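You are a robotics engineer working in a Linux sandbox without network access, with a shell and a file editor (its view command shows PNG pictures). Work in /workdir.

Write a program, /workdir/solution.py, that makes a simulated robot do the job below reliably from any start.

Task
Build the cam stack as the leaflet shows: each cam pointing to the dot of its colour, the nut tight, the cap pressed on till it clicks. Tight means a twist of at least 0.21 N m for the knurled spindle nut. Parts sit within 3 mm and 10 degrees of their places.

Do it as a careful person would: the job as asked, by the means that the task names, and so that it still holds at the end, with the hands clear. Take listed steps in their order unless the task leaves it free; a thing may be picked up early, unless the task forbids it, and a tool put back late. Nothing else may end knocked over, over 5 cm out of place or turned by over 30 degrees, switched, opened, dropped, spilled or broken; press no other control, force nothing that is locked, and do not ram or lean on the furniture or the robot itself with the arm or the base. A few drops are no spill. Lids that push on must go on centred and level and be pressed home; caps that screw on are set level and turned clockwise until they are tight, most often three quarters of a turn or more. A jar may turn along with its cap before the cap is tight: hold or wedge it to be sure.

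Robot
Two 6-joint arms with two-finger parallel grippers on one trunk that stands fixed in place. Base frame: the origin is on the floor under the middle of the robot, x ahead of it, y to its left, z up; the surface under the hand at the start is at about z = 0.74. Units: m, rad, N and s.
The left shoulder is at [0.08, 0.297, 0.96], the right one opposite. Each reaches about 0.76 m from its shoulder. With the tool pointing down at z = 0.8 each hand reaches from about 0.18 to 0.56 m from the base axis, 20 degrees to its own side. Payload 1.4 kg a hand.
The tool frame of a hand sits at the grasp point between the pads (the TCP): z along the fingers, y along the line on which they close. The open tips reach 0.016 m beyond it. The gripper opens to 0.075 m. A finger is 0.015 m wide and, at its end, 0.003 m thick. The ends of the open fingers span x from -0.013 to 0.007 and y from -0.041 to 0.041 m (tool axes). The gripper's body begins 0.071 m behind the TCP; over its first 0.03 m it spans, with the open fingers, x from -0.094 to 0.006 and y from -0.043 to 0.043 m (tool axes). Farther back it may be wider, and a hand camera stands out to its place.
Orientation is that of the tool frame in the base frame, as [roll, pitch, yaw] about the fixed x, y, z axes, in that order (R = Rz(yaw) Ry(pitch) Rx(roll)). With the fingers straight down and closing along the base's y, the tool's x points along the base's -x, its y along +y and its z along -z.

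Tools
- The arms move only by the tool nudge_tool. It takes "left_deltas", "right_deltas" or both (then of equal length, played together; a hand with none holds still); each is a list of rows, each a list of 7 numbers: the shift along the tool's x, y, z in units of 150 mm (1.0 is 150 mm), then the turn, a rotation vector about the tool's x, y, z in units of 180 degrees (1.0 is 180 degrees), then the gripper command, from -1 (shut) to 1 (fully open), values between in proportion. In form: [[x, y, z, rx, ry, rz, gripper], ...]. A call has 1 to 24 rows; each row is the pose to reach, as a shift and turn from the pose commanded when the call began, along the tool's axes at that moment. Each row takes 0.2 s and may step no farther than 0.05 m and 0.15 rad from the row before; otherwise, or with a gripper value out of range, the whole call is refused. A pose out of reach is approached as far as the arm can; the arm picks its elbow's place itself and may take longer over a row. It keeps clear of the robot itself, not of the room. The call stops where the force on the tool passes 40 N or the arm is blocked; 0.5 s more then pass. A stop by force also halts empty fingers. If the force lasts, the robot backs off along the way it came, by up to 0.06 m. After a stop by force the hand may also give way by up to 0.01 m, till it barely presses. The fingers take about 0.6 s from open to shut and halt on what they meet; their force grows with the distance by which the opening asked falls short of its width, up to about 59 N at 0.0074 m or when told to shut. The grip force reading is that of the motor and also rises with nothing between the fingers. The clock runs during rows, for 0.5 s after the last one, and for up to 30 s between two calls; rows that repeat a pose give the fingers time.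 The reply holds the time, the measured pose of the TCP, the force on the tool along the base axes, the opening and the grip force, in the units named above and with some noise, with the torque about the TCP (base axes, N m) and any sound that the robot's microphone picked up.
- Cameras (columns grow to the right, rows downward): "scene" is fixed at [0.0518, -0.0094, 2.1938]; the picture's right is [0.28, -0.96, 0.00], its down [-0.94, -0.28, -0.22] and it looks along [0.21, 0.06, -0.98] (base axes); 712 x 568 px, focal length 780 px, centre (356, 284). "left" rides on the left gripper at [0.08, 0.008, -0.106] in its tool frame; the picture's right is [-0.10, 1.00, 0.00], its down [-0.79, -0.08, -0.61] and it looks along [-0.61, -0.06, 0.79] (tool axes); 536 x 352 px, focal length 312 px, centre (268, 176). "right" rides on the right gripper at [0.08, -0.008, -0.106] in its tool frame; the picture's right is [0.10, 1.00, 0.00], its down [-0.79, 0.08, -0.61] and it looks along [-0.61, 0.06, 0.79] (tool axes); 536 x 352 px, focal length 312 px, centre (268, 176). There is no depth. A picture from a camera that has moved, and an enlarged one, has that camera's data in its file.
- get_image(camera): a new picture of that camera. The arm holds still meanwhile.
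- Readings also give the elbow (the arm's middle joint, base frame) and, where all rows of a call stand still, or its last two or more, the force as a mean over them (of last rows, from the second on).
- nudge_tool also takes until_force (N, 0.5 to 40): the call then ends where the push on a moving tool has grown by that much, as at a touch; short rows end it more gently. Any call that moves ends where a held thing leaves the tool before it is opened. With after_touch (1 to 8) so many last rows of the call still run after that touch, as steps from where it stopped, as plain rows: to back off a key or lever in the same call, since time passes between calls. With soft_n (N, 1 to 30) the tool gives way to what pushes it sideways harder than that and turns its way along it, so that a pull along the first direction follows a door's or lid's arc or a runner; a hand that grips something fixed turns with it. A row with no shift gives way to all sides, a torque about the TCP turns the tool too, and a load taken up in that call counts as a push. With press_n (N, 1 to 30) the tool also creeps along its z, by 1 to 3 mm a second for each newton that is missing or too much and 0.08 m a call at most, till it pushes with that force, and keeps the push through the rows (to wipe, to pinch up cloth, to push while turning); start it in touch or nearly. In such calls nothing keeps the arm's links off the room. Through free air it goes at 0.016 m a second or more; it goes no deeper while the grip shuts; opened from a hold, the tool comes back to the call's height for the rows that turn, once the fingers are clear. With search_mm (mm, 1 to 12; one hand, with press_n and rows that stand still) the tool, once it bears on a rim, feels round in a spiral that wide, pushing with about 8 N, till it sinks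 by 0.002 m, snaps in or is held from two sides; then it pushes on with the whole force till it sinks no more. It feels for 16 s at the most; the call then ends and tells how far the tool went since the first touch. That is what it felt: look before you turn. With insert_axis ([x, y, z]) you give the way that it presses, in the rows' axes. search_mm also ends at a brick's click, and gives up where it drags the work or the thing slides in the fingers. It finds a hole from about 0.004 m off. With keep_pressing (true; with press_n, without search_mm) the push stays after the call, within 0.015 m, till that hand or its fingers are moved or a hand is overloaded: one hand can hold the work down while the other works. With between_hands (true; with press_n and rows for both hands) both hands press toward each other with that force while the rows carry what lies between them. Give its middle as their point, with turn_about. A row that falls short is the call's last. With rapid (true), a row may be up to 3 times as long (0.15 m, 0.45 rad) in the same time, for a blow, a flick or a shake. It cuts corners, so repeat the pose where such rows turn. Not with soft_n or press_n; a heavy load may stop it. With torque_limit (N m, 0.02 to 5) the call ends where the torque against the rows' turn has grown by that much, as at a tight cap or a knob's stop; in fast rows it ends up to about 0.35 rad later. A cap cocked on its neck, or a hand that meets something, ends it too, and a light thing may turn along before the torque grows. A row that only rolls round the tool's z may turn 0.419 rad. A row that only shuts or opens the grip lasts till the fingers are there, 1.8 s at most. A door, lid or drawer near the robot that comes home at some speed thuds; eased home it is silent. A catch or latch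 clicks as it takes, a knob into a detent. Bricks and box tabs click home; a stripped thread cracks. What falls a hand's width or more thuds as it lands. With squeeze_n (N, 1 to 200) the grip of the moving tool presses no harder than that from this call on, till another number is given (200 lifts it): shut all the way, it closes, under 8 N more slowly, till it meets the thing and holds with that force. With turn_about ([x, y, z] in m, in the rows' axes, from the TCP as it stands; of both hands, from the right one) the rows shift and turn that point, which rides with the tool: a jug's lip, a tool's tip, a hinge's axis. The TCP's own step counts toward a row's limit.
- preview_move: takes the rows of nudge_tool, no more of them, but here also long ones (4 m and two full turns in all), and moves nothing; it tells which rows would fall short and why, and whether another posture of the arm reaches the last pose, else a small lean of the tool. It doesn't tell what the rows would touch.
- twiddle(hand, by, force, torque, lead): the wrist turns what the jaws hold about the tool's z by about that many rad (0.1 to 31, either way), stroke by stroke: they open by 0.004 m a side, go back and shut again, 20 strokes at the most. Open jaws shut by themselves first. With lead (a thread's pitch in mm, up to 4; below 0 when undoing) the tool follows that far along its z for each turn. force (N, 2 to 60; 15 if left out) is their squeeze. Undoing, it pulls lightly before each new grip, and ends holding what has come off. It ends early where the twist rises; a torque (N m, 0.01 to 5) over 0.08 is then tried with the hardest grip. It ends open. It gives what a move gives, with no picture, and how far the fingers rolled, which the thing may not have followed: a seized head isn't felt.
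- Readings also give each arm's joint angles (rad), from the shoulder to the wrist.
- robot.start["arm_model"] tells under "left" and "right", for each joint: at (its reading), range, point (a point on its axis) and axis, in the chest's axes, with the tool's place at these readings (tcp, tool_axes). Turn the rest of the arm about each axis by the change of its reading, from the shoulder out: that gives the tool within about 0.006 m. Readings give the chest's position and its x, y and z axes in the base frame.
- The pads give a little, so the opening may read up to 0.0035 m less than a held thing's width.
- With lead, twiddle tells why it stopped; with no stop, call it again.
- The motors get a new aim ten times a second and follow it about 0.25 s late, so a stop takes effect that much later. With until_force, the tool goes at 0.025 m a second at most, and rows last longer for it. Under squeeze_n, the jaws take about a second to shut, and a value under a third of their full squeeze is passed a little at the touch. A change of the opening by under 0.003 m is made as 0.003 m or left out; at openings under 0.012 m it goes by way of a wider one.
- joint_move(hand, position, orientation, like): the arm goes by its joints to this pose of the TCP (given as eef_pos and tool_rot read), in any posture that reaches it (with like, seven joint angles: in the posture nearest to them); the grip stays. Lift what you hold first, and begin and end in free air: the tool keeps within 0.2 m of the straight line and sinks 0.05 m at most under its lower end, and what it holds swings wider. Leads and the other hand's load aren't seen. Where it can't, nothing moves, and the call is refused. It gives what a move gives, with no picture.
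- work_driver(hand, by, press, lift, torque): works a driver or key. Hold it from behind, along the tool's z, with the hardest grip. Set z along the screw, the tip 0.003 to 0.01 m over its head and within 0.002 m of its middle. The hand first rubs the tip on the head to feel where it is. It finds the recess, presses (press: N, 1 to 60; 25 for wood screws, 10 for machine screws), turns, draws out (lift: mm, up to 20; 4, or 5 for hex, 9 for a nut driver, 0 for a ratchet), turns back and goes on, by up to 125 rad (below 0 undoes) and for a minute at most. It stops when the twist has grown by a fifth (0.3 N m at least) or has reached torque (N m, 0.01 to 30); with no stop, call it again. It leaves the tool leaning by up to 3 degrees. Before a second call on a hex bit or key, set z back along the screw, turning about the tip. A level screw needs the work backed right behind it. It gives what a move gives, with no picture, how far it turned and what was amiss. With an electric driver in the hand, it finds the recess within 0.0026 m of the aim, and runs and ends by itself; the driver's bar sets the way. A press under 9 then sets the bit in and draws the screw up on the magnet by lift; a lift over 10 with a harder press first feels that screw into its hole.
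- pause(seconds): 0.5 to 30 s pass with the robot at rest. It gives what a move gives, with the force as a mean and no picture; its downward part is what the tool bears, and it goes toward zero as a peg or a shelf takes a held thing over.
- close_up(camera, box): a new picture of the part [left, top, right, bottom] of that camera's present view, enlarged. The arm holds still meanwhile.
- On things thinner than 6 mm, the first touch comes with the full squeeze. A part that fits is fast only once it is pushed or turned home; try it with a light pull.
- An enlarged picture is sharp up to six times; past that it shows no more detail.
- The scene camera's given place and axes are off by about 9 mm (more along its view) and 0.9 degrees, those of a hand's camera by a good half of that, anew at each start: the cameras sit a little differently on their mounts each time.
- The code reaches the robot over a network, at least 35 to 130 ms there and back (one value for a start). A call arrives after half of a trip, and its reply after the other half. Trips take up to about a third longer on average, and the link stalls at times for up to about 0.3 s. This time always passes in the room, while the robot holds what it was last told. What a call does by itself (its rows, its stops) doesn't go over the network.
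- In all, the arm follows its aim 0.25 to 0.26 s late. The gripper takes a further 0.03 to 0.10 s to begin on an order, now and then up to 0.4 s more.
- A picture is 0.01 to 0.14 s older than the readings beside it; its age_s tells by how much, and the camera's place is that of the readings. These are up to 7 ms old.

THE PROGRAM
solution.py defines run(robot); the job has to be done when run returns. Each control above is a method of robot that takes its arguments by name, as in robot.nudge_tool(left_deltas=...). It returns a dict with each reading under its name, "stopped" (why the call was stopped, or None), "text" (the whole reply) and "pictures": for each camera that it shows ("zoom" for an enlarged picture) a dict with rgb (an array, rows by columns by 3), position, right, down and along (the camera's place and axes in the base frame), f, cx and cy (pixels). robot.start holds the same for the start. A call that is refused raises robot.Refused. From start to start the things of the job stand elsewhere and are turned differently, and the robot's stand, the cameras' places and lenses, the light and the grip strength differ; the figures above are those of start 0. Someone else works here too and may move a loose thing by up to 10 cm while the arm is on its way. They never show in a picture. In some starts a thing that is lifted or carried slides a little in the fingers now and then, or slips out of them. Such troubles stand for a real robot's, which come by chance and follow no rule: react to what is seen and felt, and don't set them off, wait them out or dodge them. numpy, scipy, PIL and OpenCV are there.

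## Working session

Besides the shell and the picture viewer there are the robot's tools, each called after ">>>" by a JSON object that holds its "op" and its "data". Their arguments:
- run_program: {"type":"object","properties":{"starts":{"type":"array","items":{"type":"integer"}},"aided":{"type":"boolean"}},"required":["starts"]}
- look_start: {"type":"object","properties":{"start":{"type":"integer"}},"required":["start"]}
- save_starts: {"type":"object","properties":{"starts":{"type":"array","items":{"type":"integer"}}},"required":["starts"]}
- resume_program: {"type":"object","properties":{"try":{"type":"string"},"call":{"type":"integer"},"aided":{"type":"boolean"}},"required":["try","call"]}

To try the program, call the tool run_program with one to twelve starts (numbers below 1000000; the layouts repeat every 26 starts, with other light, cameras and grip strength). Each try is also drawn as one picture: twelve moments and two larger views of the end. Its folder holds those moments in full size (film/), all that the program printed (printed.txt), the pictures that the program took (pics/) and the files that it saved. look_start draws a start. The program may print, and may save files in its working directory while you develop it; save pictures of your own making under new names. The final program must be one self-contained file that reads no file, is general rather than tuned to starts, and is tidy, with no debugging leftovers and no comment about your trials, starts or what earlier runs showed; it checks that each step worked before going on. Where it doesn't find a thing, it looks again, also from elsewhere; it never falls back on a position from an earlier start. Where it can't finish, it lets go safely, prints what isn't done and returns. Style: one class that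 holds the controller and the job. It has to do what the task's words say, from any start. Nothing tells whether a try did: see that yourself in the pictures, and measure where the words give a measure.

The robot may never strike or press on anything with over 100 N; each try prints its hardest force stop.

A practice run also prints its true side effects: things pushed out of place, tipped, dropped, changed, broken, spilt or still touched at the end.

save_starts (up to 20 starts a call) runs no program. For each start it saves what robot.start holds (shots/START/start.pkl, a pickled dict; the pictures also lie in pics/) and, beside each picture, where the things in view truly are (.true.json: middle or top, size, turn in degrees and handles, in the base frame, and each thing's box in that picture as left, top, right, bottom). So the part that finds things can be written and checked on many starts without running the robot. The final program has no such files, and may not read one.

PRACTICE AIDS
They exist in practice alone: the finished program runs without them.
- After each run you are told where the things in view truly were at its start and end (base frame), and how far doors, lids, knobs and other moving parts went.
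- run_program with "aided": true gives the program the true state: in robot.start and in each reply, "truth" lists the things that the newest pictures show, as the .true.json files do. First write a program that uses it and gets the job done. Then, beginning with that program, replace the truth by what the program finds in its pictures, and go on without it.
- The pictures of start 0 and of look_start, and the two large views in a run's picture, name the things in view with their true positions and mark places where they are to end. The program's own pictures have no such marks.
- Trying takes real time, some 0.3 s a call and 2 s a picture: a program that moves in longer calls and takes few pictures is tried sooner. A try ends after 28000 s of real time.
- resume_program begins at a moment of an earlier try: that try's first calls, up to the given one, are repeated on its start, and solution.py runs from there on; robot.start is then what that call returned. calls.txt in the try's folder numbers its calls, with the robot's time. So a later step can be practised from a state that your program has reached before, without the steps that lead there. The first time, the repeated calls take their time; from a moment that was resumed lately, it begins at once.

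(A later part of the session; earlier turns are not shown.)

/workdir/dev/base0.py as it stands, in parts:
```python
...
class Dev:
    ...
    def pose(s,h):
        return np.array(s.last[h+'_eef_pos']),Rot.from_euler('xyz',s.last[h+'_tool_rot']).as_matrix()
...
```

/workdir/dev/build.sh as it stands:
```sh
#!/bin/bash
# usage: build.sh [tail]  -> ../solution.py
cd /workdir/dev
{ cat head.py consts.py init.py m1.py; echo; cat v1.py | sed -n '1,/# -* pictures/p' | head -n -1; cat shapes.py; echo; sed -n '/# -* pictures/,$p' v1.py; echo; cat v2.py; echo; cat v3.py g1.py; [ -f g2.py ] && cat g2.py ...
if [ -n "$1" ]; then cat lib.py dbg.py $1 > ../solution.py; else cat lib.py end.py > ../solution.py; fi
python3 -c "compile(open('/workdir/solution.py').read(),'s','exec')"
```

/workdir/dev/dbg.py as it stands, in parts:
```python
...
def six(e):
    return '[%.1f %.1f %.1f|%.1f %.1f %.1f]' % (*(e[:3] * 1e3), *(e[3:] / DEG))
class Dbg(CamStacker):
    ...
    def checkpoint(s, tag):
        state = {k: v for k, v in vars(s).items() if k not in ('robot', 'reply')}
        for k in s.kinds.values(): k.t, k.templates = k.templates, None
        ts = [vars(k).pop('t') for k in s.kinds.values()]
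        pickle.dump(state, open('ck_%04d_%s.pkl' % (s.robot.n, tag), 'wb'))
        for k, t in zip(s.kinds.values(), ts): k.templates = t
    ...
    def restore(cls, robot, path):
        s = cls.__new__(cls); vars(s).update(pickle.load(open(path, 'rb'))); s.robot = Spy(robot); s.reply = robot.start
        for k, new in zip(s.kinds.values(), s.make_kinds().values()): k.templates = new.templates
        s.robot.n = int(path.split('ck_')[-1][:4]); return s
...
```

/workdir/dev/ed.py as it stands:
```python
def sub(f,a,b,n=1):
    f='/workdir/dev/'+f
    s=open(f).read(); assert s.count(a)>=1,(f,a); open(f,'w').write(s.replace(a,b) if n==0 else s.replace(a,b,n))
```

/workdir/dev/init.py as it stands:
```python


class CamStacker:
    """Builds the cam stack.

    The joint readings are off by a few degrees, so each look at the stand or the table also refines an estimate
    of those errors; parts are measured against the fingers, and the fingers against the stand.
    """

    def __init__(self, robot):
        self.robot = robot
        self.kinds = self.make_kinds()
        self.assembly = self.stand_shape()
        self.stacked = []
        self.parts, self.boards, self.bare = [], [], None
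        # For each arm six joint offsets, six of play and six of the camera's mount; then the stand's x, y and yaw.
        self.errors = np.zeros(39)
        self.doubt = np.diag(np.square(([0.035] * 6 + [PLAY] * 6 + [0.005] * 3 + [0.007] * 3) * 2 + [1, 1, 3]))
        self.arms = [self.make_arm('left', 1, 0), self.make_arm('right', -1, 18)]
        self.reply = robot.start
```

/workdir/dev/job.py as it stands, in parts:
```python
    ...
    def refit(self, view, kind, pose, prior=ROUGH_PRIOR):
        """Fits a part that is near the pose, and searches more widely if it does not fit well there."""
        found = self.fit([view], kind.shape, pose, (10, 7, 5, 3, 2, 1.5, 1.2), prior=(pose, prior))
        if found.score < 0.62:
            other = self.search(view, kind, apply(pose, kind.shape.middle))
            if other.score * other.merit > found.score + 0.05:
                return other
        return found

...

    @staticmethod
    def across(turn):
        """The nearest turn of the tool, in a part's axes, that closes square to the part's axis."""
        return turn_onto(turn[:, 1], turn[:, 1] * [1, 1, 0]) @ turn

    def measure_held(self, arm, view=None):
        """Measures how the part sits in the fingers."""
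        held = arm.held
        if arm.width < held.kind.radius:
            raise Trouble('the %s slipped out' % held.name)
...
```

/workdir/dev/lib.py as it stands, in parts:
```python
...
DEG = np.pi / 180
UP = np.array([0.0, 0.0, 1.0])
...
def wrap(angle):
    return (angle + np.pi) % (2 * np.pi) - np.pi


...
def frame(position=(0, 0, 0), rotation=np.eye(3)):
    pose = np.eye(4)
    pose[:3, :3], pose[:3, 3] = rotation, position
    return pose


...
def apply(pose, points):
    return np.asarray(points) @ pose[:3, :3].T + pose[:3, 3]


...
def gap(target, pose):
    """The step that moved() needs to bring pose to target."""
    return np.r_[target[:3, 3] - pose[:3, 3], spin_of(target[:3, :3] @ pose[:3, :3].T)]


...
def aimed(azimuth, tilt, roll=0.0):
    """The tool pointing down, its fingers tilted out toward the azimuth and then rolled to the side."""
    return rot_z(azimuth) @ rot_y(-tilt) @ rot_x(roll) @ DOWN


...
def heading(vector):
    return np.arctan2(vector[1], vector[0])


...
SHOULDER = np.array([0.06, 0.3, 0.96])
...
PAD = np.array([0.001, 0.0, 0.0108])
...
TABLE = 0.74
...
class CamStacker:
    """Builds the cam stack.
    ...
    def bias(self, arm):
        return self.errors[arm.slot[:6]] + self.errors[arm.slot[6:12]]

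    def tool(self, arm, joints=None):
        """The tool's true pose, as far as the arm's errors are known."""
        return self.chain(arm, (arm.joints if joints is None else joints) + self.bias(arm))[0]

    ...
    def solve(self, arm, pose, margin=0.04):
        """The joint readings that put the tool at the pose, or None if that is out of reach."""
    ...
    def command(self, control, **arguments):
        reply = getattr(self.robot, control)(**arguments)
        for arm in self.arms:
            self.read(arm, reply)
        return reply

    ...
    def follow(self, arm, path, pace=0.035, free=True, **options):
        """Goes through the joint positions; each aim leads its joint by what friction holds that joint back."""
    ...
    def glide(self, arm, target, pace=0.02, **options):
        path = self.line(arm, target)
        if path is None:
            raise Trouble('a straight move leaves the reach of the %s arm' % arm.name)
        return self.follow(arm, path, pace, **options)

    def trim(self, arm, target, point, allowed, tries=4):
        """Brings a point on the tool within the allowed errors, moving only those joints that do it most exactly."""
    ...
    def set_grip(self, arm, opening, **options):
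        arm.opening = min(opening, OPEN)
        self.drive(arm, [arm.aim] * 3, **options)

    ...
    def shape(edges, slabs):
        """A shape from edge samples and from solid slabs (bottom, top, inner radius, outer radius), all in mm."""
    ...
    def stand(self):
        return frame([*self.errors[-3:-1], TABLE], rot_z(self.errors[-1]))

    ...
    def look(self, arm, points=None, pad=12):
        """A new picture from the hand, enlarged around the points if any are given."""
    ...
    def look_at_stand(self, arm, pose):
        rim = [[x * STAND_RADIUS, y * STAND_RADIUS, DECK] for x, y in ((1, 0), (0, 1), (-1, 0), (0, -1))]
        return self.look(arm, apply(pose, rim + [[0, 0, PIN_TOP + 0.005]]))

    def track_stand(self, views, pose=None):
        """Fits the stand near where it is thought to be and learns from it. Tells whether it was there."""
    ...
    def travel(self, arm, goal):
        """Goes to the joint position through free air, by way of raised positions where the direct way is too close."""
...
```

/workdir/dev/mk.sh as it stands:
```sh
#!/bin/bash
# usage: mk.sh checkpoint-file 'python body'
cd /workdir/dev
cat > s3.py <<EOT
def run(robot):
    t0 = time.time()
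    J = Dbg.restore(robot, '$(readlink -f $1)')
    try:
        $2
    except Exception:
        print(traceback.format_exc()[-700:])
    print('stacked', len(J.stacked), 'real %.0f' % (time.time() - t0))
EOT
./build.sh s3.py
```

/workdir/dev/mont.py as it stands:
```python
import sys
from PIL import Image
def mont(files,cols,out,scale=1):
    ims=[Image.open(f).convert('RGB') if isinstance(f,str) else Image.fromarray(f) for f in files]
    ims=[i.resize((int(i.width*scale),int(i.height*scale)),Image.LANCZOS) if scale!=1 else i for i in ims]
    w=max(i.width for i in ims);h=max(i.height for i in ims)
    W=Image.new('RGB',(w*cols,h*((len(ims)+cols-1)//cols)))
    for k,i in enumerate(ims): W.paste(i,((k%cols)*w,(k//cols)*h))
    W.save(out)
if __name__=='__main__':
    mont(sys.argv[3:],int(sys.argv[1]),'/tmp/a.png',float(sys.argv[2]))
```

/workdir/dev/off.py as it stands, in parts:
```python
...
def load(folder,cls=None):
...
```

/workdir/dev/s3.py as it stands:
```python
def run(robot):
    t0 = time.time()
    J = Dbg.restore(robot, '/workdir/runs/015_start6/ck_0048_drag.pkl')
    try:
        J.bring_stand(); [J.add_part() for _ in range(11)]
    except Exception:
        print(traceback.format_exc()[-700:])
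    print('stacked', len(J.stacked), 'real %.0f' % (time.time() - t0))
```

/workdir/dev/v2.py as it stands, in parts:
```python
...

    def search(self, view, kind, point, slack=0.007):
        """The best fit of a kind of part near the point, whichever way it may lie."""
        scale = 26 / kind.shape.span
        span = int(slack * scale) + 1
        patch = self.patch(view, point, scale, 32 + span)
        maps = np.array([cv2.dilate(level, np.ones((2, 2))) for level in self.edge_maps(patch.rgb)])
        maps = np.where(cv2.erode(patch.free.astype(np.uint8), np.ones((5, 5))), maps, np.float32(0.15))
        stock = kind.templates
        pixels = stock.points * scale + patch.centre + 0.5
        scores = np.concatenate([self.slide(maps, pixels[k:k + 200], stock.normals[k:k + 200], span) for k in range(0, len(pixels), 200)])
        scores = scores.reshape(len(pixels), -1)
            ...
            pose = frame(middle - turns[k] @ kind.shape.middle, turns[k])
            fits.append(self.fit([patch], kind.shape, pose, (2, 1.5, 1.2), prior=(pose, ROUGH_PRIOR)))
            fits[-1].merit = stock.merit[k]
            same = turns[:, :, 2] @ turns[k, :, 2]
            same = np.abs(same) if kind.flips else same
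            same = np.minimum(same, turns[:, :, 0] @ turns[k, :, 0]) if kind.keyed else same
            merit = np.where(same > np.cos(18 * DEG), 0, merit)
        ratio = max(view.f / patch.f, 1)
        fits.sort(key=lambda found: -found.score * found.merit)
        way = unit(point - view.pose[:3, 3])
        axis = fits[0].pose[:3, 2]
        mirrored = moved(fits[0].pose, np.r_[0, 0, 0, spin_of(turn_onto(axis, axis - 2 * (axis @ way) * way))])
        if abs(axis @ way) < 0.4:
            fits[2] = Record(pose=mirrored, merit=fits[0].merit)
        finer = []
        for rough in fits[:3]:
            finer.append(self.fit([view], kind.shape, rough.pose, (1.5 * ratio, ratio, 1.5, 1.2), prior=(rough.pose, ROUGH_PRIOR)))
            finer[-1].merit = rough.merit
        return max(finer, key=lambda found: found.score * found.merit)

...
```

View /tmp/a.png

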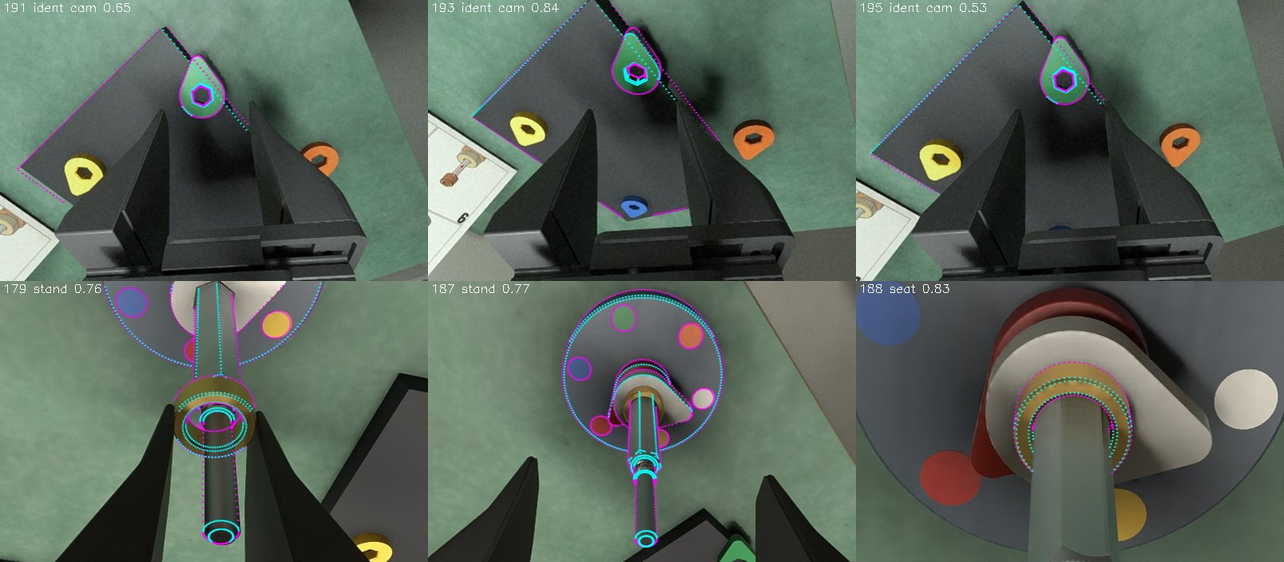

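```bash
cd /workdir/dev; python3 - <<'EOF'
from ed import sub
sub('v2.py','''    def search(self, view, kind, point, slack=0.007):
        """The best fit of a kind of part near the point, whichever way it may lie."""
''','''    @staticmethod
    def steadiness(pose):
        """Most parts lie level or stand on edge; a leaning one is less likely."""
        lean = np.arccos(min(abs(pose[2, 2]), 1))
        return 0.72 + 0.28 * np.exp(-(min(lean, np.pi / 2 - lean) / (12 * DEG)) ** 4)

    def search(self, view, kind, point, slack=0.007, lying=True):
        """The best fit of a kind of part near the point, whichever way it may be turned."""
''')
sub('v2.py',"""        fits.sort(key=lambda found: -found.score * found.merit)
""","""        fits.sort(key=lambda found: -found.score * found.merit * self.steadiness(found.pose) ** lying)
""")
sub('v2.py',"            finer[-1].merit = rough.merit\n","            finer[-1].merit = rough.merit * self.steadiness(finer[-1].pose) ** lying\n")
sub('job.py',"other = self.search(view, kind, apply(pose, kind.shape.middle))","other = self.search(view, kind, apply(pose, kind.shape.middle), lying=view.arm.held is None)")
EOF
./mk.sh ../runs/020_start6/ck_0188_4.pkl '[J.add_part() for _ in range(7)]; J.checkpoint("11")'; head -5 ../runs/020_start6/calls.txt;  tail -3 ../runs/020_start6/calls.txt
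```

```text
1 2.8 s nudge_tool
2 4.9 s nudge_tool
3 5.0 s get_image
4 6.9 s nudge_tool
5 7.0 s get_image
205 343.1 s get_image
206 347.2 s nudge_tool
207 347.4 s get_image
```

>>> {"op": "resume_program", "data": {"try": "020_start6", "call": 188, "aided": true}}

```text
start 6: the program ran to its end; ended at 693 s after 239 calls; force stops 0; side effects: none; picture: runs/021_start6/film.png
truly, at the start (base frame, m): spindle stand middle [0.522, -0.103, 0.826], turned 68.0 degrees; red cam middle [0.553, 0.272, 0.762], turned 72.0 degrees; brass spacer ring middle [0.457, -0.216, 0.762], turned -137.0 degrees; white cam middle [0.486, 0.198, 0.762], turned 138.0 degrees; brass spacer ring middle [0.374, -0.286, 0.744], turned -106.0 degrees; green cam middle [0.414, 0.179, 0.762], turned -120.0 degrees; brass spacer ring middle [0.402, -0.469, 0.744], turned 73.0 degrees; yellow cam middle [0.561, 0.182, 0.762], turned 21.0 degrees; brass spacer ring middle [0.627, -0.244, 0.744], turned 94.0 degrees; blue cam middle [0.551, 0.356, 0.762], turned 47.0 degrees; brass spacer ring middle [0.427, -0.421, 0.762], turned -36.0 degrees; orange cam middle [0.373, 0.313, 0.744], turned 59.0 degrees; bronze bearing sleeve middle [0.452, -0.367, 0.765], turned 9.0 degrees; knurled spindle nut middle [0.55, -0.351, 0.765], turned -90.0 degrees; black spindle cap middle [0.518, -0.434, 0.769], turned -146.0 degrees; black parts board middle [0.51, -0.32, 0.749], turned -90.0 degrees
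truly, at the end (base frame, m): spindle stand middle [0.376, 0.002, 0.826], turned 66.0 degrees; red cam middle [0.383, 0.002, 0.768], turned 6.0 degrees; white cam middle [0.373, 0.007, 0.786], turned 126.0 degrees; green cam middle [0.374, -0.004, 0.804], turned -114.0 degrees; yellow cam middle [0.379, 0.008, 0.822], turned 66.0 degrees; blue cam middle [0.38, -0.004, 0.84], turned -54.0 degrees; orange cam middle [0.37, 0.001, 0.858], turned -174.0 degrees; bronze bearing sleeve middle [0.452, -0.367, 0.765], turned 9.0 degrees; knurled spindle nut middle [0.55, -0.351, 0.765], turned -90.0 degrees; black spindle cap middle [0.518, -0.434, 0.769], turned -146.0 degrees; black parts board middle [0.505, 0.263, 0.749], turned -87.0 degrees; black parts board middle [0.51, -0.32, 0.749], turned -90.0 degrees; cam stack leaflet middle [0.777, 0.023, 0.873], turned -90.0 degrees
stacked 11 real 416
```

```bash
cd /workdir/runs/021_start6; grep -E "SEATED|lowered|lined|pick|place|STOP|SOUND|REACH|stage" log.txt | cut -c1-120; ls ck*;  python3 ../../dev/mont.py 3 0.8 $(ls d*stand.jpg | tail -3) $(ls d*seat.jpg | tail -3)
```

```text
 192  pick cam left cost 1.6 tilt -8 [420.4 168.6 762.6]
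 199  picked True width 34.5 [-1.2  0.  14.2]
 200  place green left slant -8 [-0.4 -0.2 14.3]
 204   lined [0.0 0.4 -1.1|-0.4 0.3 0.5]
 205   lowered True calls 1 to 131.0 [-0.1 0.1 1.1|0.2 -0.1 -0.2]
 210   lined [0.6 0.5 0.6|0.3 0.4 -0.2]
 211   lowered True calls 1 to 100.9 [-0.2 -1.7 1.2|-0.2 0.1 0.2]
 217 SEATED green 0.85 [0.5 -0.4 -0.8|0.3 0.2 0.4]
 221  pick ring right cost 2.1 tilt 19 [ 619.4 -261.5  744.7]
 231  picked True width 22.5 [ 4.   0.  13.7]
 232  place ring right slant 19 [ 2.6 -0.1 13. ]
 236   lined [0.4 0.1 1.5|0.3 0.1 -0.3]
 237   lowered True calls 1 to 131.0 [0.5 2.7 1.0|0.4 -0.3 0.2]
 245   lined [-0.0 0.4 -1.4|-0.1 0.2 -0.1]
 246   lowered True calls 1 to 98.6 [-0.0 -0.1 -0.4|-0.2 0.1 -0.0]
 252 SEATED ring 0.78 [-0.3 -0.3 0.2|0.2 -0.1 0.0]
 256  pick cam left cost 2.1 tilt 12 [562.8 160.4 762.7]
 264  picked True width 34.7 [ 4.7  0.  13.9]
 265  place yellow left slant 12 [ 2.1 -0.3 14.3]
 276   lined [-0.2 -0.0 -3.0|-0.0 0.7 -0.2]
 277   lowered True calls 1 to 131.0 [-1.1 -0.6 -2.0|0.1 0.2 0.2]
 279   lined [0.4 0.3 -0.3|0.0 0.3 0.4]
 280   lowered True calls 1 to 98.9 [-0.1 -0.5 -1.2|-0.1 -0.0 -0.2]
 286 SEATED yellow 0.90 [0.5 -0.4 -1.0|-0.1 0.1 -0.4]
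 292  pick ring right cost 1.7 tilt 7 [ 409.5 -432.6  762.8]
 302  picked True width 22.5 [ 8.   0.  15.2]
 303  place ring right slant 8 [ 7.6 -0.3 14.4]
 310   lined [-0.2 -0.9 -1.7|-0.4 0.4 -1.0]
 311   lowered True calls 1 to 131.0 [0.4 1.2 -4.6|-0.1 0.0 0.6]
 317   lined [-0.5 -0.3 -1.1|-0.0 0.4 -3.5]
 318   lowered True calls 1 to 100.5 [-0.9 0.7 -0.6|0.1 -0.0 -0.0]
 324 SEATED ring 0.72 [-0.0 -0.4 0.4|0.3 -0.2 0.1]
 328  pick cam left cost 1.7 tilt 14 [559.3 333.5 763.1]
 338  picked True width 34.3 [ 3.8  0.  14. ]
 339  place blue left slant 13 [ 2.8 -0.2 13.2]
 345   lined [0.3 -0.1 1.6|-0.2 0.1 0.1]
 346   lowered True calls 1 to 131.0 [0.1 -1.5 1.5|0.2 -0.2 -0.2]
 351   lined [1.1 0.2 0.4|0.4 -0.2 0.5]
 352   lowered True calls 1 to 101.1 [1.5 -0.2 1.4|0.1 -0.2 0.0]
 358 SEATED blue 0.87 [0.1 -0.4 -1.2|0.2 0.3 -0.1]
 362  pick ring right cost 1.6 tilt 6 [ 383.5 -478.4  744.8]
 369  picked True width 22.5 [ 2.6  0.  14.3]
 370  place ring right slant 5 [ 3.3 -0.2 12.9]
 379   lined [0.7 -0.5 0.1|0.5 0.3 -0.7]
 380   lowered True calls 1 to 131.0 [1.2 3.0 -0.5|0.5 -0.3 0.4]
 391   lined [-0.6 -0.6 -1.6|-0.0 0.3 -0.5]
 392   lowered True calls 1 to 110.1 [-1.5 0.5 2.4|0.1 0.1 0.3]
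 398 SEATED ring 0.74 [-0.1 -0.4 -0.0|0.4 -0.1 -0.1]
 402  pick cam left cost 1.7 tilt -2 [376.5 293.4 745.1]
 409  picked True width 34.5 [-0.4  0.  12.7]
 410  place orange left slant -3 [-0.1 -0.1 13.2]
 415   lined [0.2 0.2 -2.6|-0.5 0.2 -0.5]
 416   lowered True calls 1 to 131.0 [-0.7 -0.7 2.7|-0.2 -0.2 -0.3]
 419   lined [-0.4 0.0 -0.8|-0.3 0.7 0.2]
 420   lowered True calls 1 to 119.1 [0.1 -0.4 1.2|0.1 -0.1 -0.2]
 427 SEATED orange 0.83 [0.5 -0.4 -1.8|-0.0 0.2 0.2]
ck_0188_4.pkl
ck_0217_5.pkl
ck_0252_6.pkl
ck_0286_7.pkl
ck_0324_8.pkl
ck_0358_9.pkl
ck_0398_10.pkl
ck_0427_11.pkl
```

View /tmp/a.png

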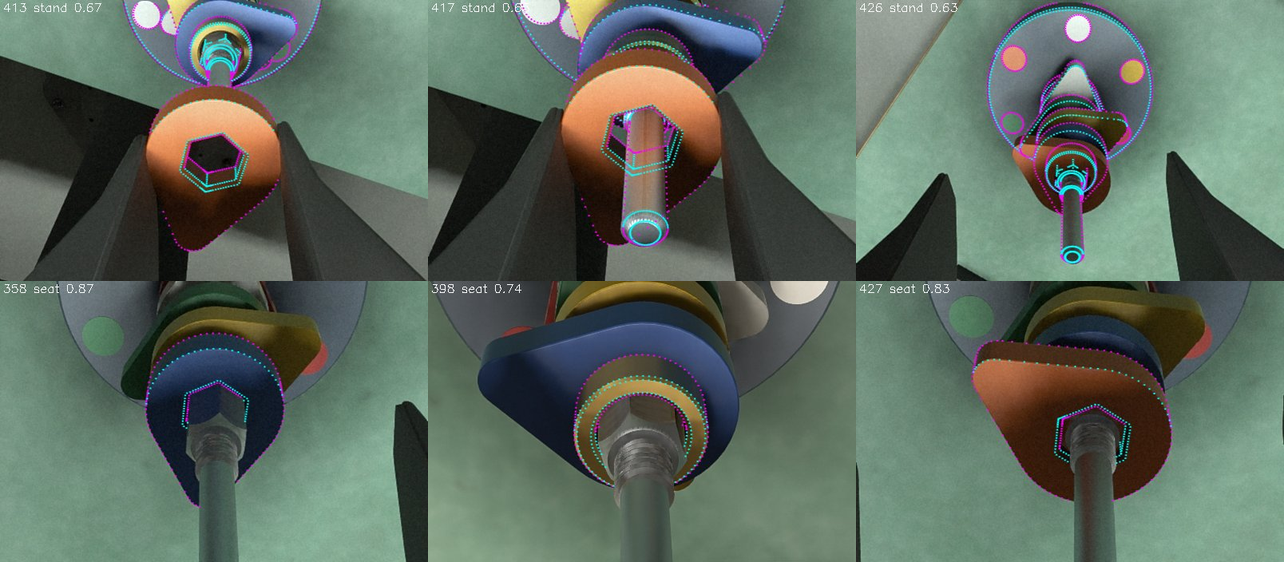

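```bash
cd /workdir/dev; ./mk.sh ../runs/021_start6/ck_0427_11.pkl 'arm = J.fetch(); J.measure_held(arm); cost, yaw = J.plan_place(arm, arm.held.grasp, 0.06); print(cost); J.place(arm, yaw); J.seated(arm); J.checkpoint("nut"); print([t for t in J.robot.last if "nut" in t["name"] or "stand" in t["name"]])'
```

```text
(no output)
```

>>> {"op": "resume_program", "data": {"try": "021_start6", "call": 427, "aided": true}}

```text
start 6: the program ran to its end; ended at 732 s after 24 calls; force stops 0; side effects: none; picture: runs/022_start6/film.png
truly, at the start (base frame, m): spindle stand middle [0.522, -0.103, 0.826], turned 68.0 degrees; red cam middle [0.553, 0.272, 0.762], turned 72.0 degrees; brass spacer ring middle [0.457, -0.216, 0.762], turned -137.0 degrees; white cam middle [0.486, 0.198, 0.762], turned 138.0 degrees; brass spacer ring middle [0.374, -0.286, 0.744], turned -106.0 degrees; green cam middle [0.414, 0.179, 0.762], turned -120.0 degrees; brass spacer ring middle [0.402, -0.469, 0.744], turned 73.0 degrees; yellow cam middle [0.561, 0.182, 0.762], turned 21.0 degrees; brass spacer ring middle [0.627, -0.244, 0.744], turned 94.0 degrees; blue cam middle [0.551, 0.356, 0.762], turned 47.0 degrees; brass spacer ring middle [0.427, -0.421, 0.762], turned -36.0 degrees; orange cam middle [0.373, 0.313, 0.744], turned 59.0 degrees; bronze bearing sleeve middle [0.452, -0.367, 0.765], turned 9.0 degrees; knurled spindle nut middle [0.55, -0.351, 0.765], turned -90.0 degrees; black spindle cap middle [0.518, -0.434, 0.769], turned -146.0 degrees; black parts board middle [0.51, -0.32, 0.749], turned -90.0 degrees
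truly, at the end (base frame, m): spindle stand middle [0.376, 0.002, 0.826], turned 66.0 degrees; red cam middle [0.383, 0.002, 0.768], turned 6.0 degrees; white cam middle [0.373, 0.007, 0.786], turned 126.0 degrees; green cam middle [0.374, -0.004, 0.804], turned -114.0 degrees; yellow cam middle [0.379, 0.007, 0.822], turned 66.0 degrees; blue cam middle [0.38, -0.004, 0.84], turned -54.0 degrees; orange cam middle [0.37, 0.001, 0.858], turned -174.0 degrees; bronze bearing sleeve middle [0.452, -0.367, 0.765], turned 9.0 degrees; knurled spindle nut middle [0.376, 0.002, 0.879], turned -37.0 degrees; black spindle cap middle [0.518, -0.434, 0.769], turned -146.0 degrees; black parts board middle [0.505, 0.263, 0.749], turned -87.0 degrees; black parts board middle [0.51, -0.32, 0.749], turned -90.0 degrees; cam stack leaflet middle [0.777, 0.023, 0.873], turned -90.0 degrees
0.32015345297949255
[{'name': 'spindle stand', 'centre': [0.376, 0.002, 0.826], 'size': [0.107, 0.107, 0.172], 'yaw': 66.0, 'tilt': 0, 'foot_top_z': [0.74, 0.912]}, {'name': 'knurled spindle nut', 'centre': [0.376, 0.002, 0.879], 'size': [0.032, 0.032, 0.015], 'yaw': -37.0, 'tilt': 0, 'foot_top_z': [0.872, 0.887]}]
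stacked 11 real 46
```

```bash
cd /workdir/dev; ls ../runs/022_start6/ck*; cat > s4.py <<'EOF'
def T(J, arm):
    J.look(arm)
    return ' '.join('%s %s yaw %.0f tilt %s;' % (t['name'][-5:], np.array(t['centre']) * 1e3, t['yaw'], t['tilt']) for t in J.robot.last if 'nut' in t['name'] or 'stand' in t['name'])
def brief(r, n):
    return ' | '.join(l for l in r['text'].split('\n') if not l.startswith(('left_' if n == 'right' else 'right_', 'chest', n + '_elbow', n + '_tool', n + '_eef')))
def run(robot):
    J = Dbg.restore(robot, '/workdir/runs/022_start6/ck_0451_nut.pkl')
    np.set_printoptions(precision=2)
    arm = J.arms[1]
    az = heading(J.stand[:3, 3] - SHOULDER * [1, arm.sign, 1])
    def at(h): return frame(J.stand[:3, 3] + h * UP - aimed(az, 0) @ [0, 0, 0.009], aimed(az, 0))
    arm.opening = 0.046
    J.travel(arm, J.solve(arm, at(0.2)))
    J.glide(arm, at(0.16))
    J.track_stand([J.look_at_stand(arm, J.stand)])
    J.glide(arm, at(0.142)); J.trim(arm, at(0.142), PAD, np.array([0.0007, 0.0007, 0.001, 0.02, 0.02, 0.1]))
    J.checkpoint('grip')
    print(T(J, arm), arm.joints)
    for k in range(5):
        r = J.command('twiddle', hand=arm.name, by=6.0, force=15, torque=0.3, lead=1.5)
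        print(brief(r, arm.name)); print('  ', T(J, arm), six(gap(J.tool(arm), at(0.142))))
EOF
./build.sh s4.py
```

```text
../runs/022_start6/ck_0451_nut.pkl
```

>>> {"op": "resume_program", "data": {"try": "022_start6", "call": 451, "aided": true}}

```text
start 6: the program crashed; ended at 732 s after 0 calls; force stops 0; side effects: none; picture: runs/023_start6/film.png
truly, at the start (base frame, m): spindle stand middle [0.522, -0.103, 0.826], turned 68.0 degrees; red cam middle [0.553, 0.272, 0.762], turned 72.0 degrees; brass spacer ring middle [0.457, -0.216, 0.762], turned -137.0 degrees; white cam middle [0.486, 0.198, 0.762], turned 138.0 degrees; brass spacer ring middle [0.374, -0.286, 0.744], turned -106.0 degrees; green cam middle [0.414, 0.179, 0.762], turned -120.0 degrees; brass spacer ring middle [0.402, -0.469, 0.744], turned 73.0 degrees; yellow cam middle [0.561, 0.182, 0.762], turned 21.0 degrees; brass spacer ring middle [0.627, -0.244, 0.744], turned 94.0 degrees; blue cam middle [0.551, 0.356, 0.762], turned 47.0 degrees; brass spacer ring middle [0.427, -0.421, 0.762], turned -36.0 degrees; orange cam middle [0.373, 0.313, 0.744], turned 59.0 degrees; bronze bearing sleeve middle [0.452, -0.367, 0.765], turned 9.0 degrees; knurled spindle nut middle [0.55, -0.351, 0.765], turned -90.0 degrees; black spindle cap middle [0.518, -0.434, 0.769], turned -146.0 degrees; black parts board middle [0.51, -0.32, 0.749], turned -90.0 degrees
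truly, at the end (base frame, m): spindle stand middle [0.376, 0.002, 0.826], turned 66.0 degrees; red cam middle [0.383, 0.002, 0.768], turned 6.0 degrees; white cam middle [0.373, 0.007, 0.786], turned 126.0 degrees; green cam middle [0.374, -0.004, 0.804], turned -114.0 degrees; yellow cam middle [0.379, 0.007, 0.822], turned 66.0 degrees; blue cam middle [0.38, -0.004, 0.84], turned -54.0 degrees; orange cam middle [0.37, 0.001, 0.858], turned -174.0 degrees; bronze bearing sleeve middle [0.452, -0.367, 0.765], turned 9.0 degrees; knurled spindle nut middle [0.376, 0.002, 0.879], turned -37.0 degrees; black spindle cap middle [0.518, -0.434, 0.769], turned -146.0 degrees; black parts board middle [0.505, 0.263, 0.749], turned -87.0 degrees; black parts board middle [0.51, -0.32, 0.749], turned -90.0 degrees; cam stack leaflet middle [0.777, 0.023, 0.873], turned -90.0 degrees
Traceback (most recent call last):
  File "solution.py", line 1800, in run
    J.travel(arm, J.solve(arm, at(0.2)))
    ~~~~~~~~^^^^^^^^^^^^^^^^^^^^^^^^^^^^
  File "solution.py", line 1125, in travel
    ends = self.clearance(arm, [arm.joints, goal], things)
  File "solution.py", line 1118, in clearance
    pose, _, links = self.chain(arm, joints + self.bias(arm))
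                                     ~~~~~~~^~~~~~~~~~~~~~~~
TypeError: unsupported operand type(s) for +: 'NoneType' and 'float'
```

```bash
cd /workdir/dev; cat > o10.py <<'EOF'
from off import *
d=pickle.load(open('/workdir/runs/022_start6/ck_0451_nut.pkl','rb'))
J=CamStacker.__new__(CamStacker); vars(J).update(d)
print(J.stand[:3,3]); 
for arm in J.arms:
    print(arm.name,J.bias(arm)/DEG, np.linalg.norm((J.stand[:3,3]-SHOULDER*[1,arm.sign,1])[:2]))
    az=heading(J.stand[:3,3]-SHOULDER*[1,arm.sign,1])
    for h in (0.132,0.16,0.2):
        print(h,''.join('#' if J.solve(arm,frame(J.stand[:3,3]+h*UP-aimed(az+s*DEG,0)@[0,0,0.009],aimed(az+s*DEG,0))) is not None else '.' for s in range(-150,151,10)))
J.errors[:]=0
for r in np.arange(0.3,0.52,0.02):
    print('%.2f'%r,[''.join('#' if J.solve(arm,frame(SHOULDER*[1,-1,0]+[r,0,TABLE+h+0.009],aimed(s*DEG,0))) is not None else '.' for s in range(-150,151,10)) for h in (0.132,0.16,0.2)])
EOF
python3 o10.py
```

```text
[ 0.3769 -0.01    0.74  ]
left [ 1.8585 -0.7207  0.9286 -3.1454 -0.3877  2.0218] 0.4433048349745383
0.132 ....########################...
0.16 ....########.......#########...
0.2 ....##...................###...
right [-1.3526 -0.4777  1.0976  1.6648  1.4789  0.8767] 0.4295872724489127
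0.132 ...#########################...
0.16 ...#########################...
0.2 ...########.........########...
0.30 ['...#########################...', '...#########################...', '...#########################...']
0.32 ['...#########################...', '...#########################...', '...#########################...']
0.34 ['...#########################...', '...#########################...', '...#########################...']
0.36 ['...#########################...', '...#########################...', '...#########################...']
0.38 ['...#########################...', '...#########################...', '...#########################...']
0.40 ['...#########################...', '...#########################...', '...#########################...']
0.42 ['...#########################...', '...#########################...', '...########.........########...']
0.44 ['...#########################...', '...#########################...', '...#####...............#####...']
0.46 ['...#########################...', '...#######...........#######...', '...##.....................##...']
0.48 ['...#######...........#######...', '...####.................####...', '...............................']
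0.50 ['...####.................####...', '...##.....................##...', '...............................']
0.52 ['...#.......................#...', '...............................', '...............................']
```

```bash
cd /workdir/dev; sed -i 's/def at(h): return frame(J.stand\[:3, 3\] + h \* UP - aimed(az, 0) @ \[0, 0, 0.009\], aimed(az, 0))/def at(h, t=0): return frame(J.stand[:3, 3] + h * UP - aimed(az, t) @ [0, 0, 0.009], aimed(az, t))/; s/J.solve(arm, at(0.2))/J.solve(arm, at(0.2, 0.2))/' s4.py; ./build.sh s4.py
```

```text
(no output)
```

>>> {"op": "resume_program", "data": {"try": "022_start6", "call": 451, "aided": true}}

```text
start 6: the program ran to its end; ended at 774 s after 19 calls; force stops 0; side effects: cams orange is still touched; cams nut is still touched; picture: runs/024_start6/film.png
truly, at the start (base frame, m): spindle stand middle [0.522, -0.103, 0.826], turned 68.0 degrees; red cam middle [0.553, 0.272, 0.762], turned 72.0 degrees; brass spacer ring middle [0.457, -0.216, 0.762], turned -137.0 degrees; white cam middle [0.486, 0.198, 0.762], turned 138.0 degrees; brass spacer ring middle [0.374, -0.286, 0.744], turned -106.0 degrees; green cam middle [0.414, 0.179, 0.762], turned -120.0 degrees; brass spacer ring middle [0.402, -0.469, 0.744], turned 73.0 degrees; yellow cam middle [0.561, 0.182, 0.762], turned 21.0 degrees; brass spacer ring middle [0.627, -0.244, 0.744], turned 94.0 degrees; blue cam middle [0.551, 0.356, 0.762], turned 47.0 degrees; brass spacer ring middle [0.427, -0.421, 0.762], turned -36.0 degrees; orange cam middle [0.373, 0.313, 0.744], turned 59.0 degrees; bronze bearing sleeve middle [0.452, -0.367, 0.765], turned 9.0 degrees; knurled spindle nut middle [0.55, -0.351, 0.765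], turned -90.0 degrees; black spindle cap middle [0.518, -0.434, 0.769], turned -146.0 degrees; black parts board middle [0.51, -0.32, 0.749], turned -90.0 degrees
truly, at the end (base frame, m): spindle stand middle [0.376, 0.002, 0.826], turned 66.0 degrees; red cam middle [0.383, 0.002, 0.768], turned 6.0 degrees; white cam middle [0.373, 0.007, 0.786], turned 126.0 degrees; green cam middle [0.374, -0.004, 0.804], turned -114.0 degrees; yellow cam middle [0.379, 0.008, 0.822], turned 65.0 degrees; blue cam middle [0.38, -0.004, 0.84], turned -55.0 degrees; orange cam middle [0.369, 0.001, 0.86], turned -177.0 degrees; bronze bearing sleeve middle [0.452, -0.367, 0.765], turned 9.0 degrees; knurled spindle nut middle [0.376, 0.002, 0.879], turned -134.0 degrees; black spindle cap middle [0.518, -0.434, 0.769], turned -146.0 degrees; black parts board middle [0.505, 0.263, 0.749], turned -87.0 degrees; black parts board middle [0.51, -0.32, 0.749], turned -90.0 degrees; cam stack leaflet middle [0.777, 0.023, 0.873], turned -90.0 degrees
stand [376.   2. 826.] yaw 66 tilt 0; e nut [376.   2. 879.] yaw -37 tilt 0; [0.77 0.88 0.92 1.3  1.55 0.02]
time: 764.4 | right_wrist_force: [3.1, 2.8, 1.2] | right_mean force: [3.83, 2.74, 0.98] | right_moment: [-0.04, -0.05, -0.01] | right_gripper_width: 0.0317 | right_grasp_force: 13.3 | right_joint angles: [0.668, 0.581, 0.0, 1.466, 1.068, 1.545, 2.049] | fingers rolled: 1.745 | strokes: 2 | stopped: the grip shut on nothing
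   stand [376.   2. 826.] yaw 66 tilt 0; e nut [376.   2. 879.] yaw -135 tilt 0; [1.0 -4.4 -11.6|-1.0 -0.3 -124.1]
time: 766.7 | right_wrist_force: [4.4, 3.1, 0.6] | right_mean force: [4.08, 3.3, 1.23] | right_moment: [-0.08, -0.13, -0.03] | right_gripper_width: 0.0315 | right_grasp_force: 20.0 | right_joint angles: [0.668, 0.581, 0.0, 1.468, 1.066, 1.545, 2.049] | fingers rolled: 0.0 | strokes: 0 | stopped: the jaws are shut, and hold nothing
   stand [376.   2. 826.] yaw 66 tilt 0; e nut [376.   2. 879.] yaw -135 tilt 0; [0.9 -4.4 -11.6|-0.9 -0.3 -124.1]
time: 769.0 | right_wrist_force: [3.1, 2.3, 1.4] | right_mean force: [3.42, 2.42, 0.88] | right_moment: [-0.02, -0.07, 0.02] | right_gripper_width: 0.0315 | right_grasp_force: 19.4 | right_joint angles: [0.67, 0.576, 0.0, 1.475, 1.059, 1.546, 2.049] | fingers rolled: 0.0 | strokes: 0 | stopped: the jaws are shut, and hold nothing
   stand [376.   2. 826.] yaw 66 tilt 0; e nut [376.   2. 879.] yaw -134 tilt 0; [0.8 -4.1 -11.6|-0.6 -0.4 -124.0]
time: 771.4 | right_wrist_force: [6.0, 4.1, 2.4] | right_mean force: [5.82, 4.24, 2.41] | right_moment: [-0.05, -0.04, -0.03] | right_gripper_width: 0.0315 | right_grasp_force: 19.3 | right_joint angles: [0.67, 0.574, 0.0, 1.477, 1.056, 1.548, 2.049] | fingers rolled: 0.0 | strokes: 0 | stopped: the jaws are shut, and hold nothing
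   stand [376.   2. 826.] yaw 66 tilt 0; e nut [376.   2. 879.] yaw -134 tilt 0; [1.1 -4.2 -11.4|-0.4 -0.4 -124.0]
time: 773.7 | right_wrist_force: [5.7, 4.0, 2.2] | right_mean force: [4.97, 3.59, 1.53] | right_moment: [-0.04, -0.01, -0.03] | right_gripper_width: 0.0315 | right_grasp_force: 18.5 | right_joint angles: [0.672, 0.571, 0.0, 1.482, 1.052, 1.55, 2.049] | fingers rolled: 0.0 | strokes: 0 | stopped: the jaws are shut, and hold nothing
   stand [376.   2. 826.] yaw 66 tilt 0; e nut [376.   2. 879.] yaw -134 tilt 0; [0.7 -4.3 -11.3|-0.1 -0.6 -123.9]
```

```bash
cd /workdir/dev; ls ../runs/024_start6/ck*; cat > s4.py <<'EOF'
def T(J, arm):
    J.look(arm)
    return ' '.join('%s %s yaw %.0f tilt %s;' % (t['name'][-5:], np.array(t['centre']) * 1e3, t['yaw'], t['tilt']) for t in J.robot.last if 'nut' in t['name'] or 'stand' in t['name'])
def run(robot):
    J = Dbg.restore(robot, '/workdir/runs/024_start6/ck_0460_grip.pkl')
    np.set_printoptions(precision=2)
    arm = J.arms[1]
    az = heading(J.stand[:3, 3] - SHOULDER * [1, arm.sign, 1])
    def at(h, s): return frame(J.stand[:3, 3] + h * UP - aimed(az + s, 0) @ [0, 0, 0.009], aimed(az + s, 0))
    def arc(h, a, b): return [J.solve(arm, at(h, s)) for s in np.linspace(a, b, 30)[1:]]
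    S = 75 * DEG; h = 0.143; s = 0
    for k in range(18):
        J.follow(arm, arc(h, s, S), 0.036)
        e0 = six(gap(J.tool(arm), at(h, S)))
        J.trim(arm, at(h, S), PAD, np.array([0.0015, 0.0015, 0.0015, 0.03, 0.03, 0.2]), 2)
        J.set_grip(arm, 0, squeeze_n=20)
        w = arm.width
        ok = J.follow(arm, arc(h, S, -S), 0.036, torque_limit=0.15)
        s = wrap(heading(J.tool(arm)[:3, 1]) - np.pi / 2 - az)
        r = J.reply
        print(k, e0, '%.1f' % (w * 1e3), r['stopped'], '%.0f' % (s / DEG), six(gap(J.tool(arm), at(h, s))), r['right_moment'], r['right_wrist_force'], T(J, arm))
        nut = [t for t in J.robot.last if 'nut' in t['name']][0]
        h = nut['centre'][2] - TABLE + 0.004
        if not ok or nut['centre'][2] < 0.8725: J.checkpoint('tight'); break
        J.set_grip(arm, 0.046)
EOF
./build.sh s4.py
```

```text
../runs/024_start6/ck_0459_grip.pkl
```

```bash
cd /workdir/dev; sed -i 's/ck_0460_grip/ck_0459_grip/' s4.py; ./build.sh s4.py
```

```text
(no output)
```

>>> {"op": "resume_program", "data": {"try": "024_start6", "call": 459, "aided": true}}

```text
start 6: the program ran to its end; ended at 916 s after 68 calls; force stops 0; side effects: cams nut is still touched; picture: runs/025_start6/film.png
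truly, at the start (base frame, m): spindle stand middle [0.522, -0.103, 0.826], turned 68.0 degrees; red cam middle [0.553, 0.272, 0.762], turned 72.0 degrees; brass spacer ring middle [0.457, -0.216, 0.762], turned -137.0 degrees; white cam middle [0.486, 0.198, 0.762], turned 138.0 degrees; brass spacer ring middle [0.374, -0.286, 0.744], turned -106.0 degrees; green cam middle [0.414, 0.179, 0.762], turned -120.0 degrees; brass spacer ring middle [0.402, -0.469, 0.744], turned 73.0 degrees; yellow cam middle [0.561, 0.182, 0.762], turned 21.0 degrees; brass spacer ring middle [0.627, -0.244, 0.744], turned 94.0 degrees; blue cam middle [0.551, 0.356, 0.762], turned 47.0 degrees; brass spacer ring middle [0.427, -0.421, 0.762], turned -36.0 degrees; orange cam middle [0.373, 0.313, 0.744], turned 59.0 degrees; bronze bearing sleeve middle [0.452, -0.367, 0.765], turned 9.0 degrees; knurled spindle nut middle [0.55, -0.351, 0.765], turned -90.0 degrees; black spindle cap middle [0.518, -0.434, 0.769], turned -146.0 degrees; black parts board middle [0.51, -0.32, 0.749], turned -90.0 degrees
truly, at the end (base frame, m): spindle stand middle [0.378, -0.012, 0.826], turned 75.0 degrees; red cam middle [0.384, -0.01, 0.768], turned 15.0 degrees; white cam middle [0.373, -0.007, 0.786], turned 135.0 degrees; green cam middle [0.376, -0.018, 0.804], turned -105.0 degrees; yellow cam middle [0.379, -0.006, 0.822], turned 75.0 degrees; blue cam middle [0.382, -0.016, 0.84], turned -45.0 degrees; orange cam middle [0.371, -0.013, 0.858], turned -165.0 degrees; bronze bearing sleeve middle [0.452, -0.367, 0.765], turned 9.0 degrees; knurled spindle nut middle [0.378, -0.012, 0.875], turned 90.0 degrees; black spindle cap middle [0.518, -0.434, 0.769], turned -146.0 degrees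; black parts board middle [0.505, 0.263, 0.749], turned -87.0 degrees; black parts board middle [0.51, -0.32, 0.749], turned -90.0 degrees; cam stack leaflet middle [0.777, 0.023, 0.873], turned -90.0 degrees
0 [0.1 1.7 -4.4|0.2 0.1 -0.2] 31.1 None -75 [1.1 -0.9 -1.0|-0.0 -0.3 -0.0] [0.08, -0.03, 0.11] [7.6, 6.4, 2.2] stand [376.   2. 826.] yaw 66 tilt 0; e nut [376.   2. 879.] yaw 177 tilt 0;
1 [-0.6 0.9 -2.4|0.1 0.1 -0.1] 31.1 None -74 [-0.1 0.5 -1.5|0.4 0.8 -0.0] [0.17, -0.21, 0.07] [7.0, 5.7, 0.6] stand [376.   2. 826.] yaw 66 tilt 0; e nut [376.   2. 878.] yaw 29 tilt 0;
2 [1.4 1.5 -3.3|-0.6 -0.3 -0.4] 31.3 None -75 [-0.4 0.2 2.2|0.5 0.3 0.0] [-0.03, 0.02, 0.12] [7.1, 4.9, 3.2] stand [376.   2. 826.] yaw 66 tilt 0; e nut [376.   2. 877.] yaw -117 tilt 0;
3 [2.0 2.3 -4.9|-0.6 -0.3 -0.3] 31.1 None -75 [0.3 0.1 -6.0|0.2 1.0 -0.0] [0.21, -0.05, 0.09] [7.7, 5.5, 0.6] stand [376.   2. 826.] yaw 66 tilt 0; e nut [376.   2. 877.] yaw 93 tilt 0;
4 [1.1 1.2 -6.7|-0.8 -0.0 -0.3] 31.1 None -74 [-0.5 0.5 -7.5|0.1 0.9 -0.0] [0.23, -0.13, 0.06] [5.6, 4.7, 0.5] stand [376.   2. 826.] yaw 66 tilt 0; e nut [376.   2. 876.] yaw -60 tilt 0;
5 [-6.2 17.0 -7.9|2.0 1.2 0.2] 31.1 None -74 [0.9 -3.4 1.6|-0.2 0.7 -0.0] [0.21, -0.1, 0.13] [6.4, 3.6, 4.0] stand [376.  -2. 826.] yaw 70 tilt 0; e nut [376.  -2. 876.] yaw 160 tilt 0;
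6 [-6.0 12.5 -8.5|1.2 1.0 0.4] 0.0 None -76 [9.6 5.4 -5.2|1.4 -0.8 0.0] [0.02, 0.06, 0.08] [8.4, 8.9, 1.6] stand [377. -10. 826.] yaw 77 tilt 0; e nut [377. -10. 876.] yaw 167 tilt 0;
7 [-1.2 -28.5 -0.8|-2.5 0.2 -0.1] 0.0 stopped in row 1 (right hand): the held thing left the tool; the commanded pose is now the measured one 77 [-10.5 4.8 8.7|2.5 1.2 0.0] [-0.03, -0.03, -0.03] [-0.7, 1.1, 0.2] stand [378. -12. 826.] yaw 75 tilt 0; e nut [378. -12. 875.] yaw 90 tilt 0;
```

```bash
cd /workdir/dev; cat > s4.py <<'EOF'
def run(robot):
    J = Dbg.restore(robot, '/workdir/runs/024_start6/ck_0459_grip.pkl')
    np.set_printoptions(precision=0)
    arm = J.arms[1]
    az = heading(J.stand[:3, 3] - SHOULDER * [1, arm.sign, 1])
    def at(h, s): return frame(J.stand[:3, 3] + h * UP - aimed(az + s, 0) @ [0, 0, 0.009], aimed(az + s, 0))
    def arc(h, a, b): return [J.solve(arm, at(h, s)) for s in np.linspace(a, b, 30)[1:]]
    h = 0.16; s = 0
    J.set_grip(arm, 0.07)
    J.glide(arm, at(h, 0))
    for free, pace, A, B in ((True, 0.036, 75, -75), (False, 0.036, 75, -75), (False, 0.02, 75, -75), (False, 0.036, 40, -40)):
        print(free, pace)
        for k in range(5):
            S = (A if k % 2 == 0 else B) * DEG
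            path = arc(h, s, S); n = J.robot.n
            J.follow(arm, path, pace, free)
            print(J.robot.n - n, six(gap(J.tool(arm), at(h, S))), (arm.joints - path[-1]) * 1e3, (arm.aim - arm.joints) * 1e3, np.sign(path[-1] - path[-3]))
            s = S
    print((np.array(path[::4]) - path[0]) * 1e3)
EOF
./build.sh s4.py
```

```text
(no output)
```

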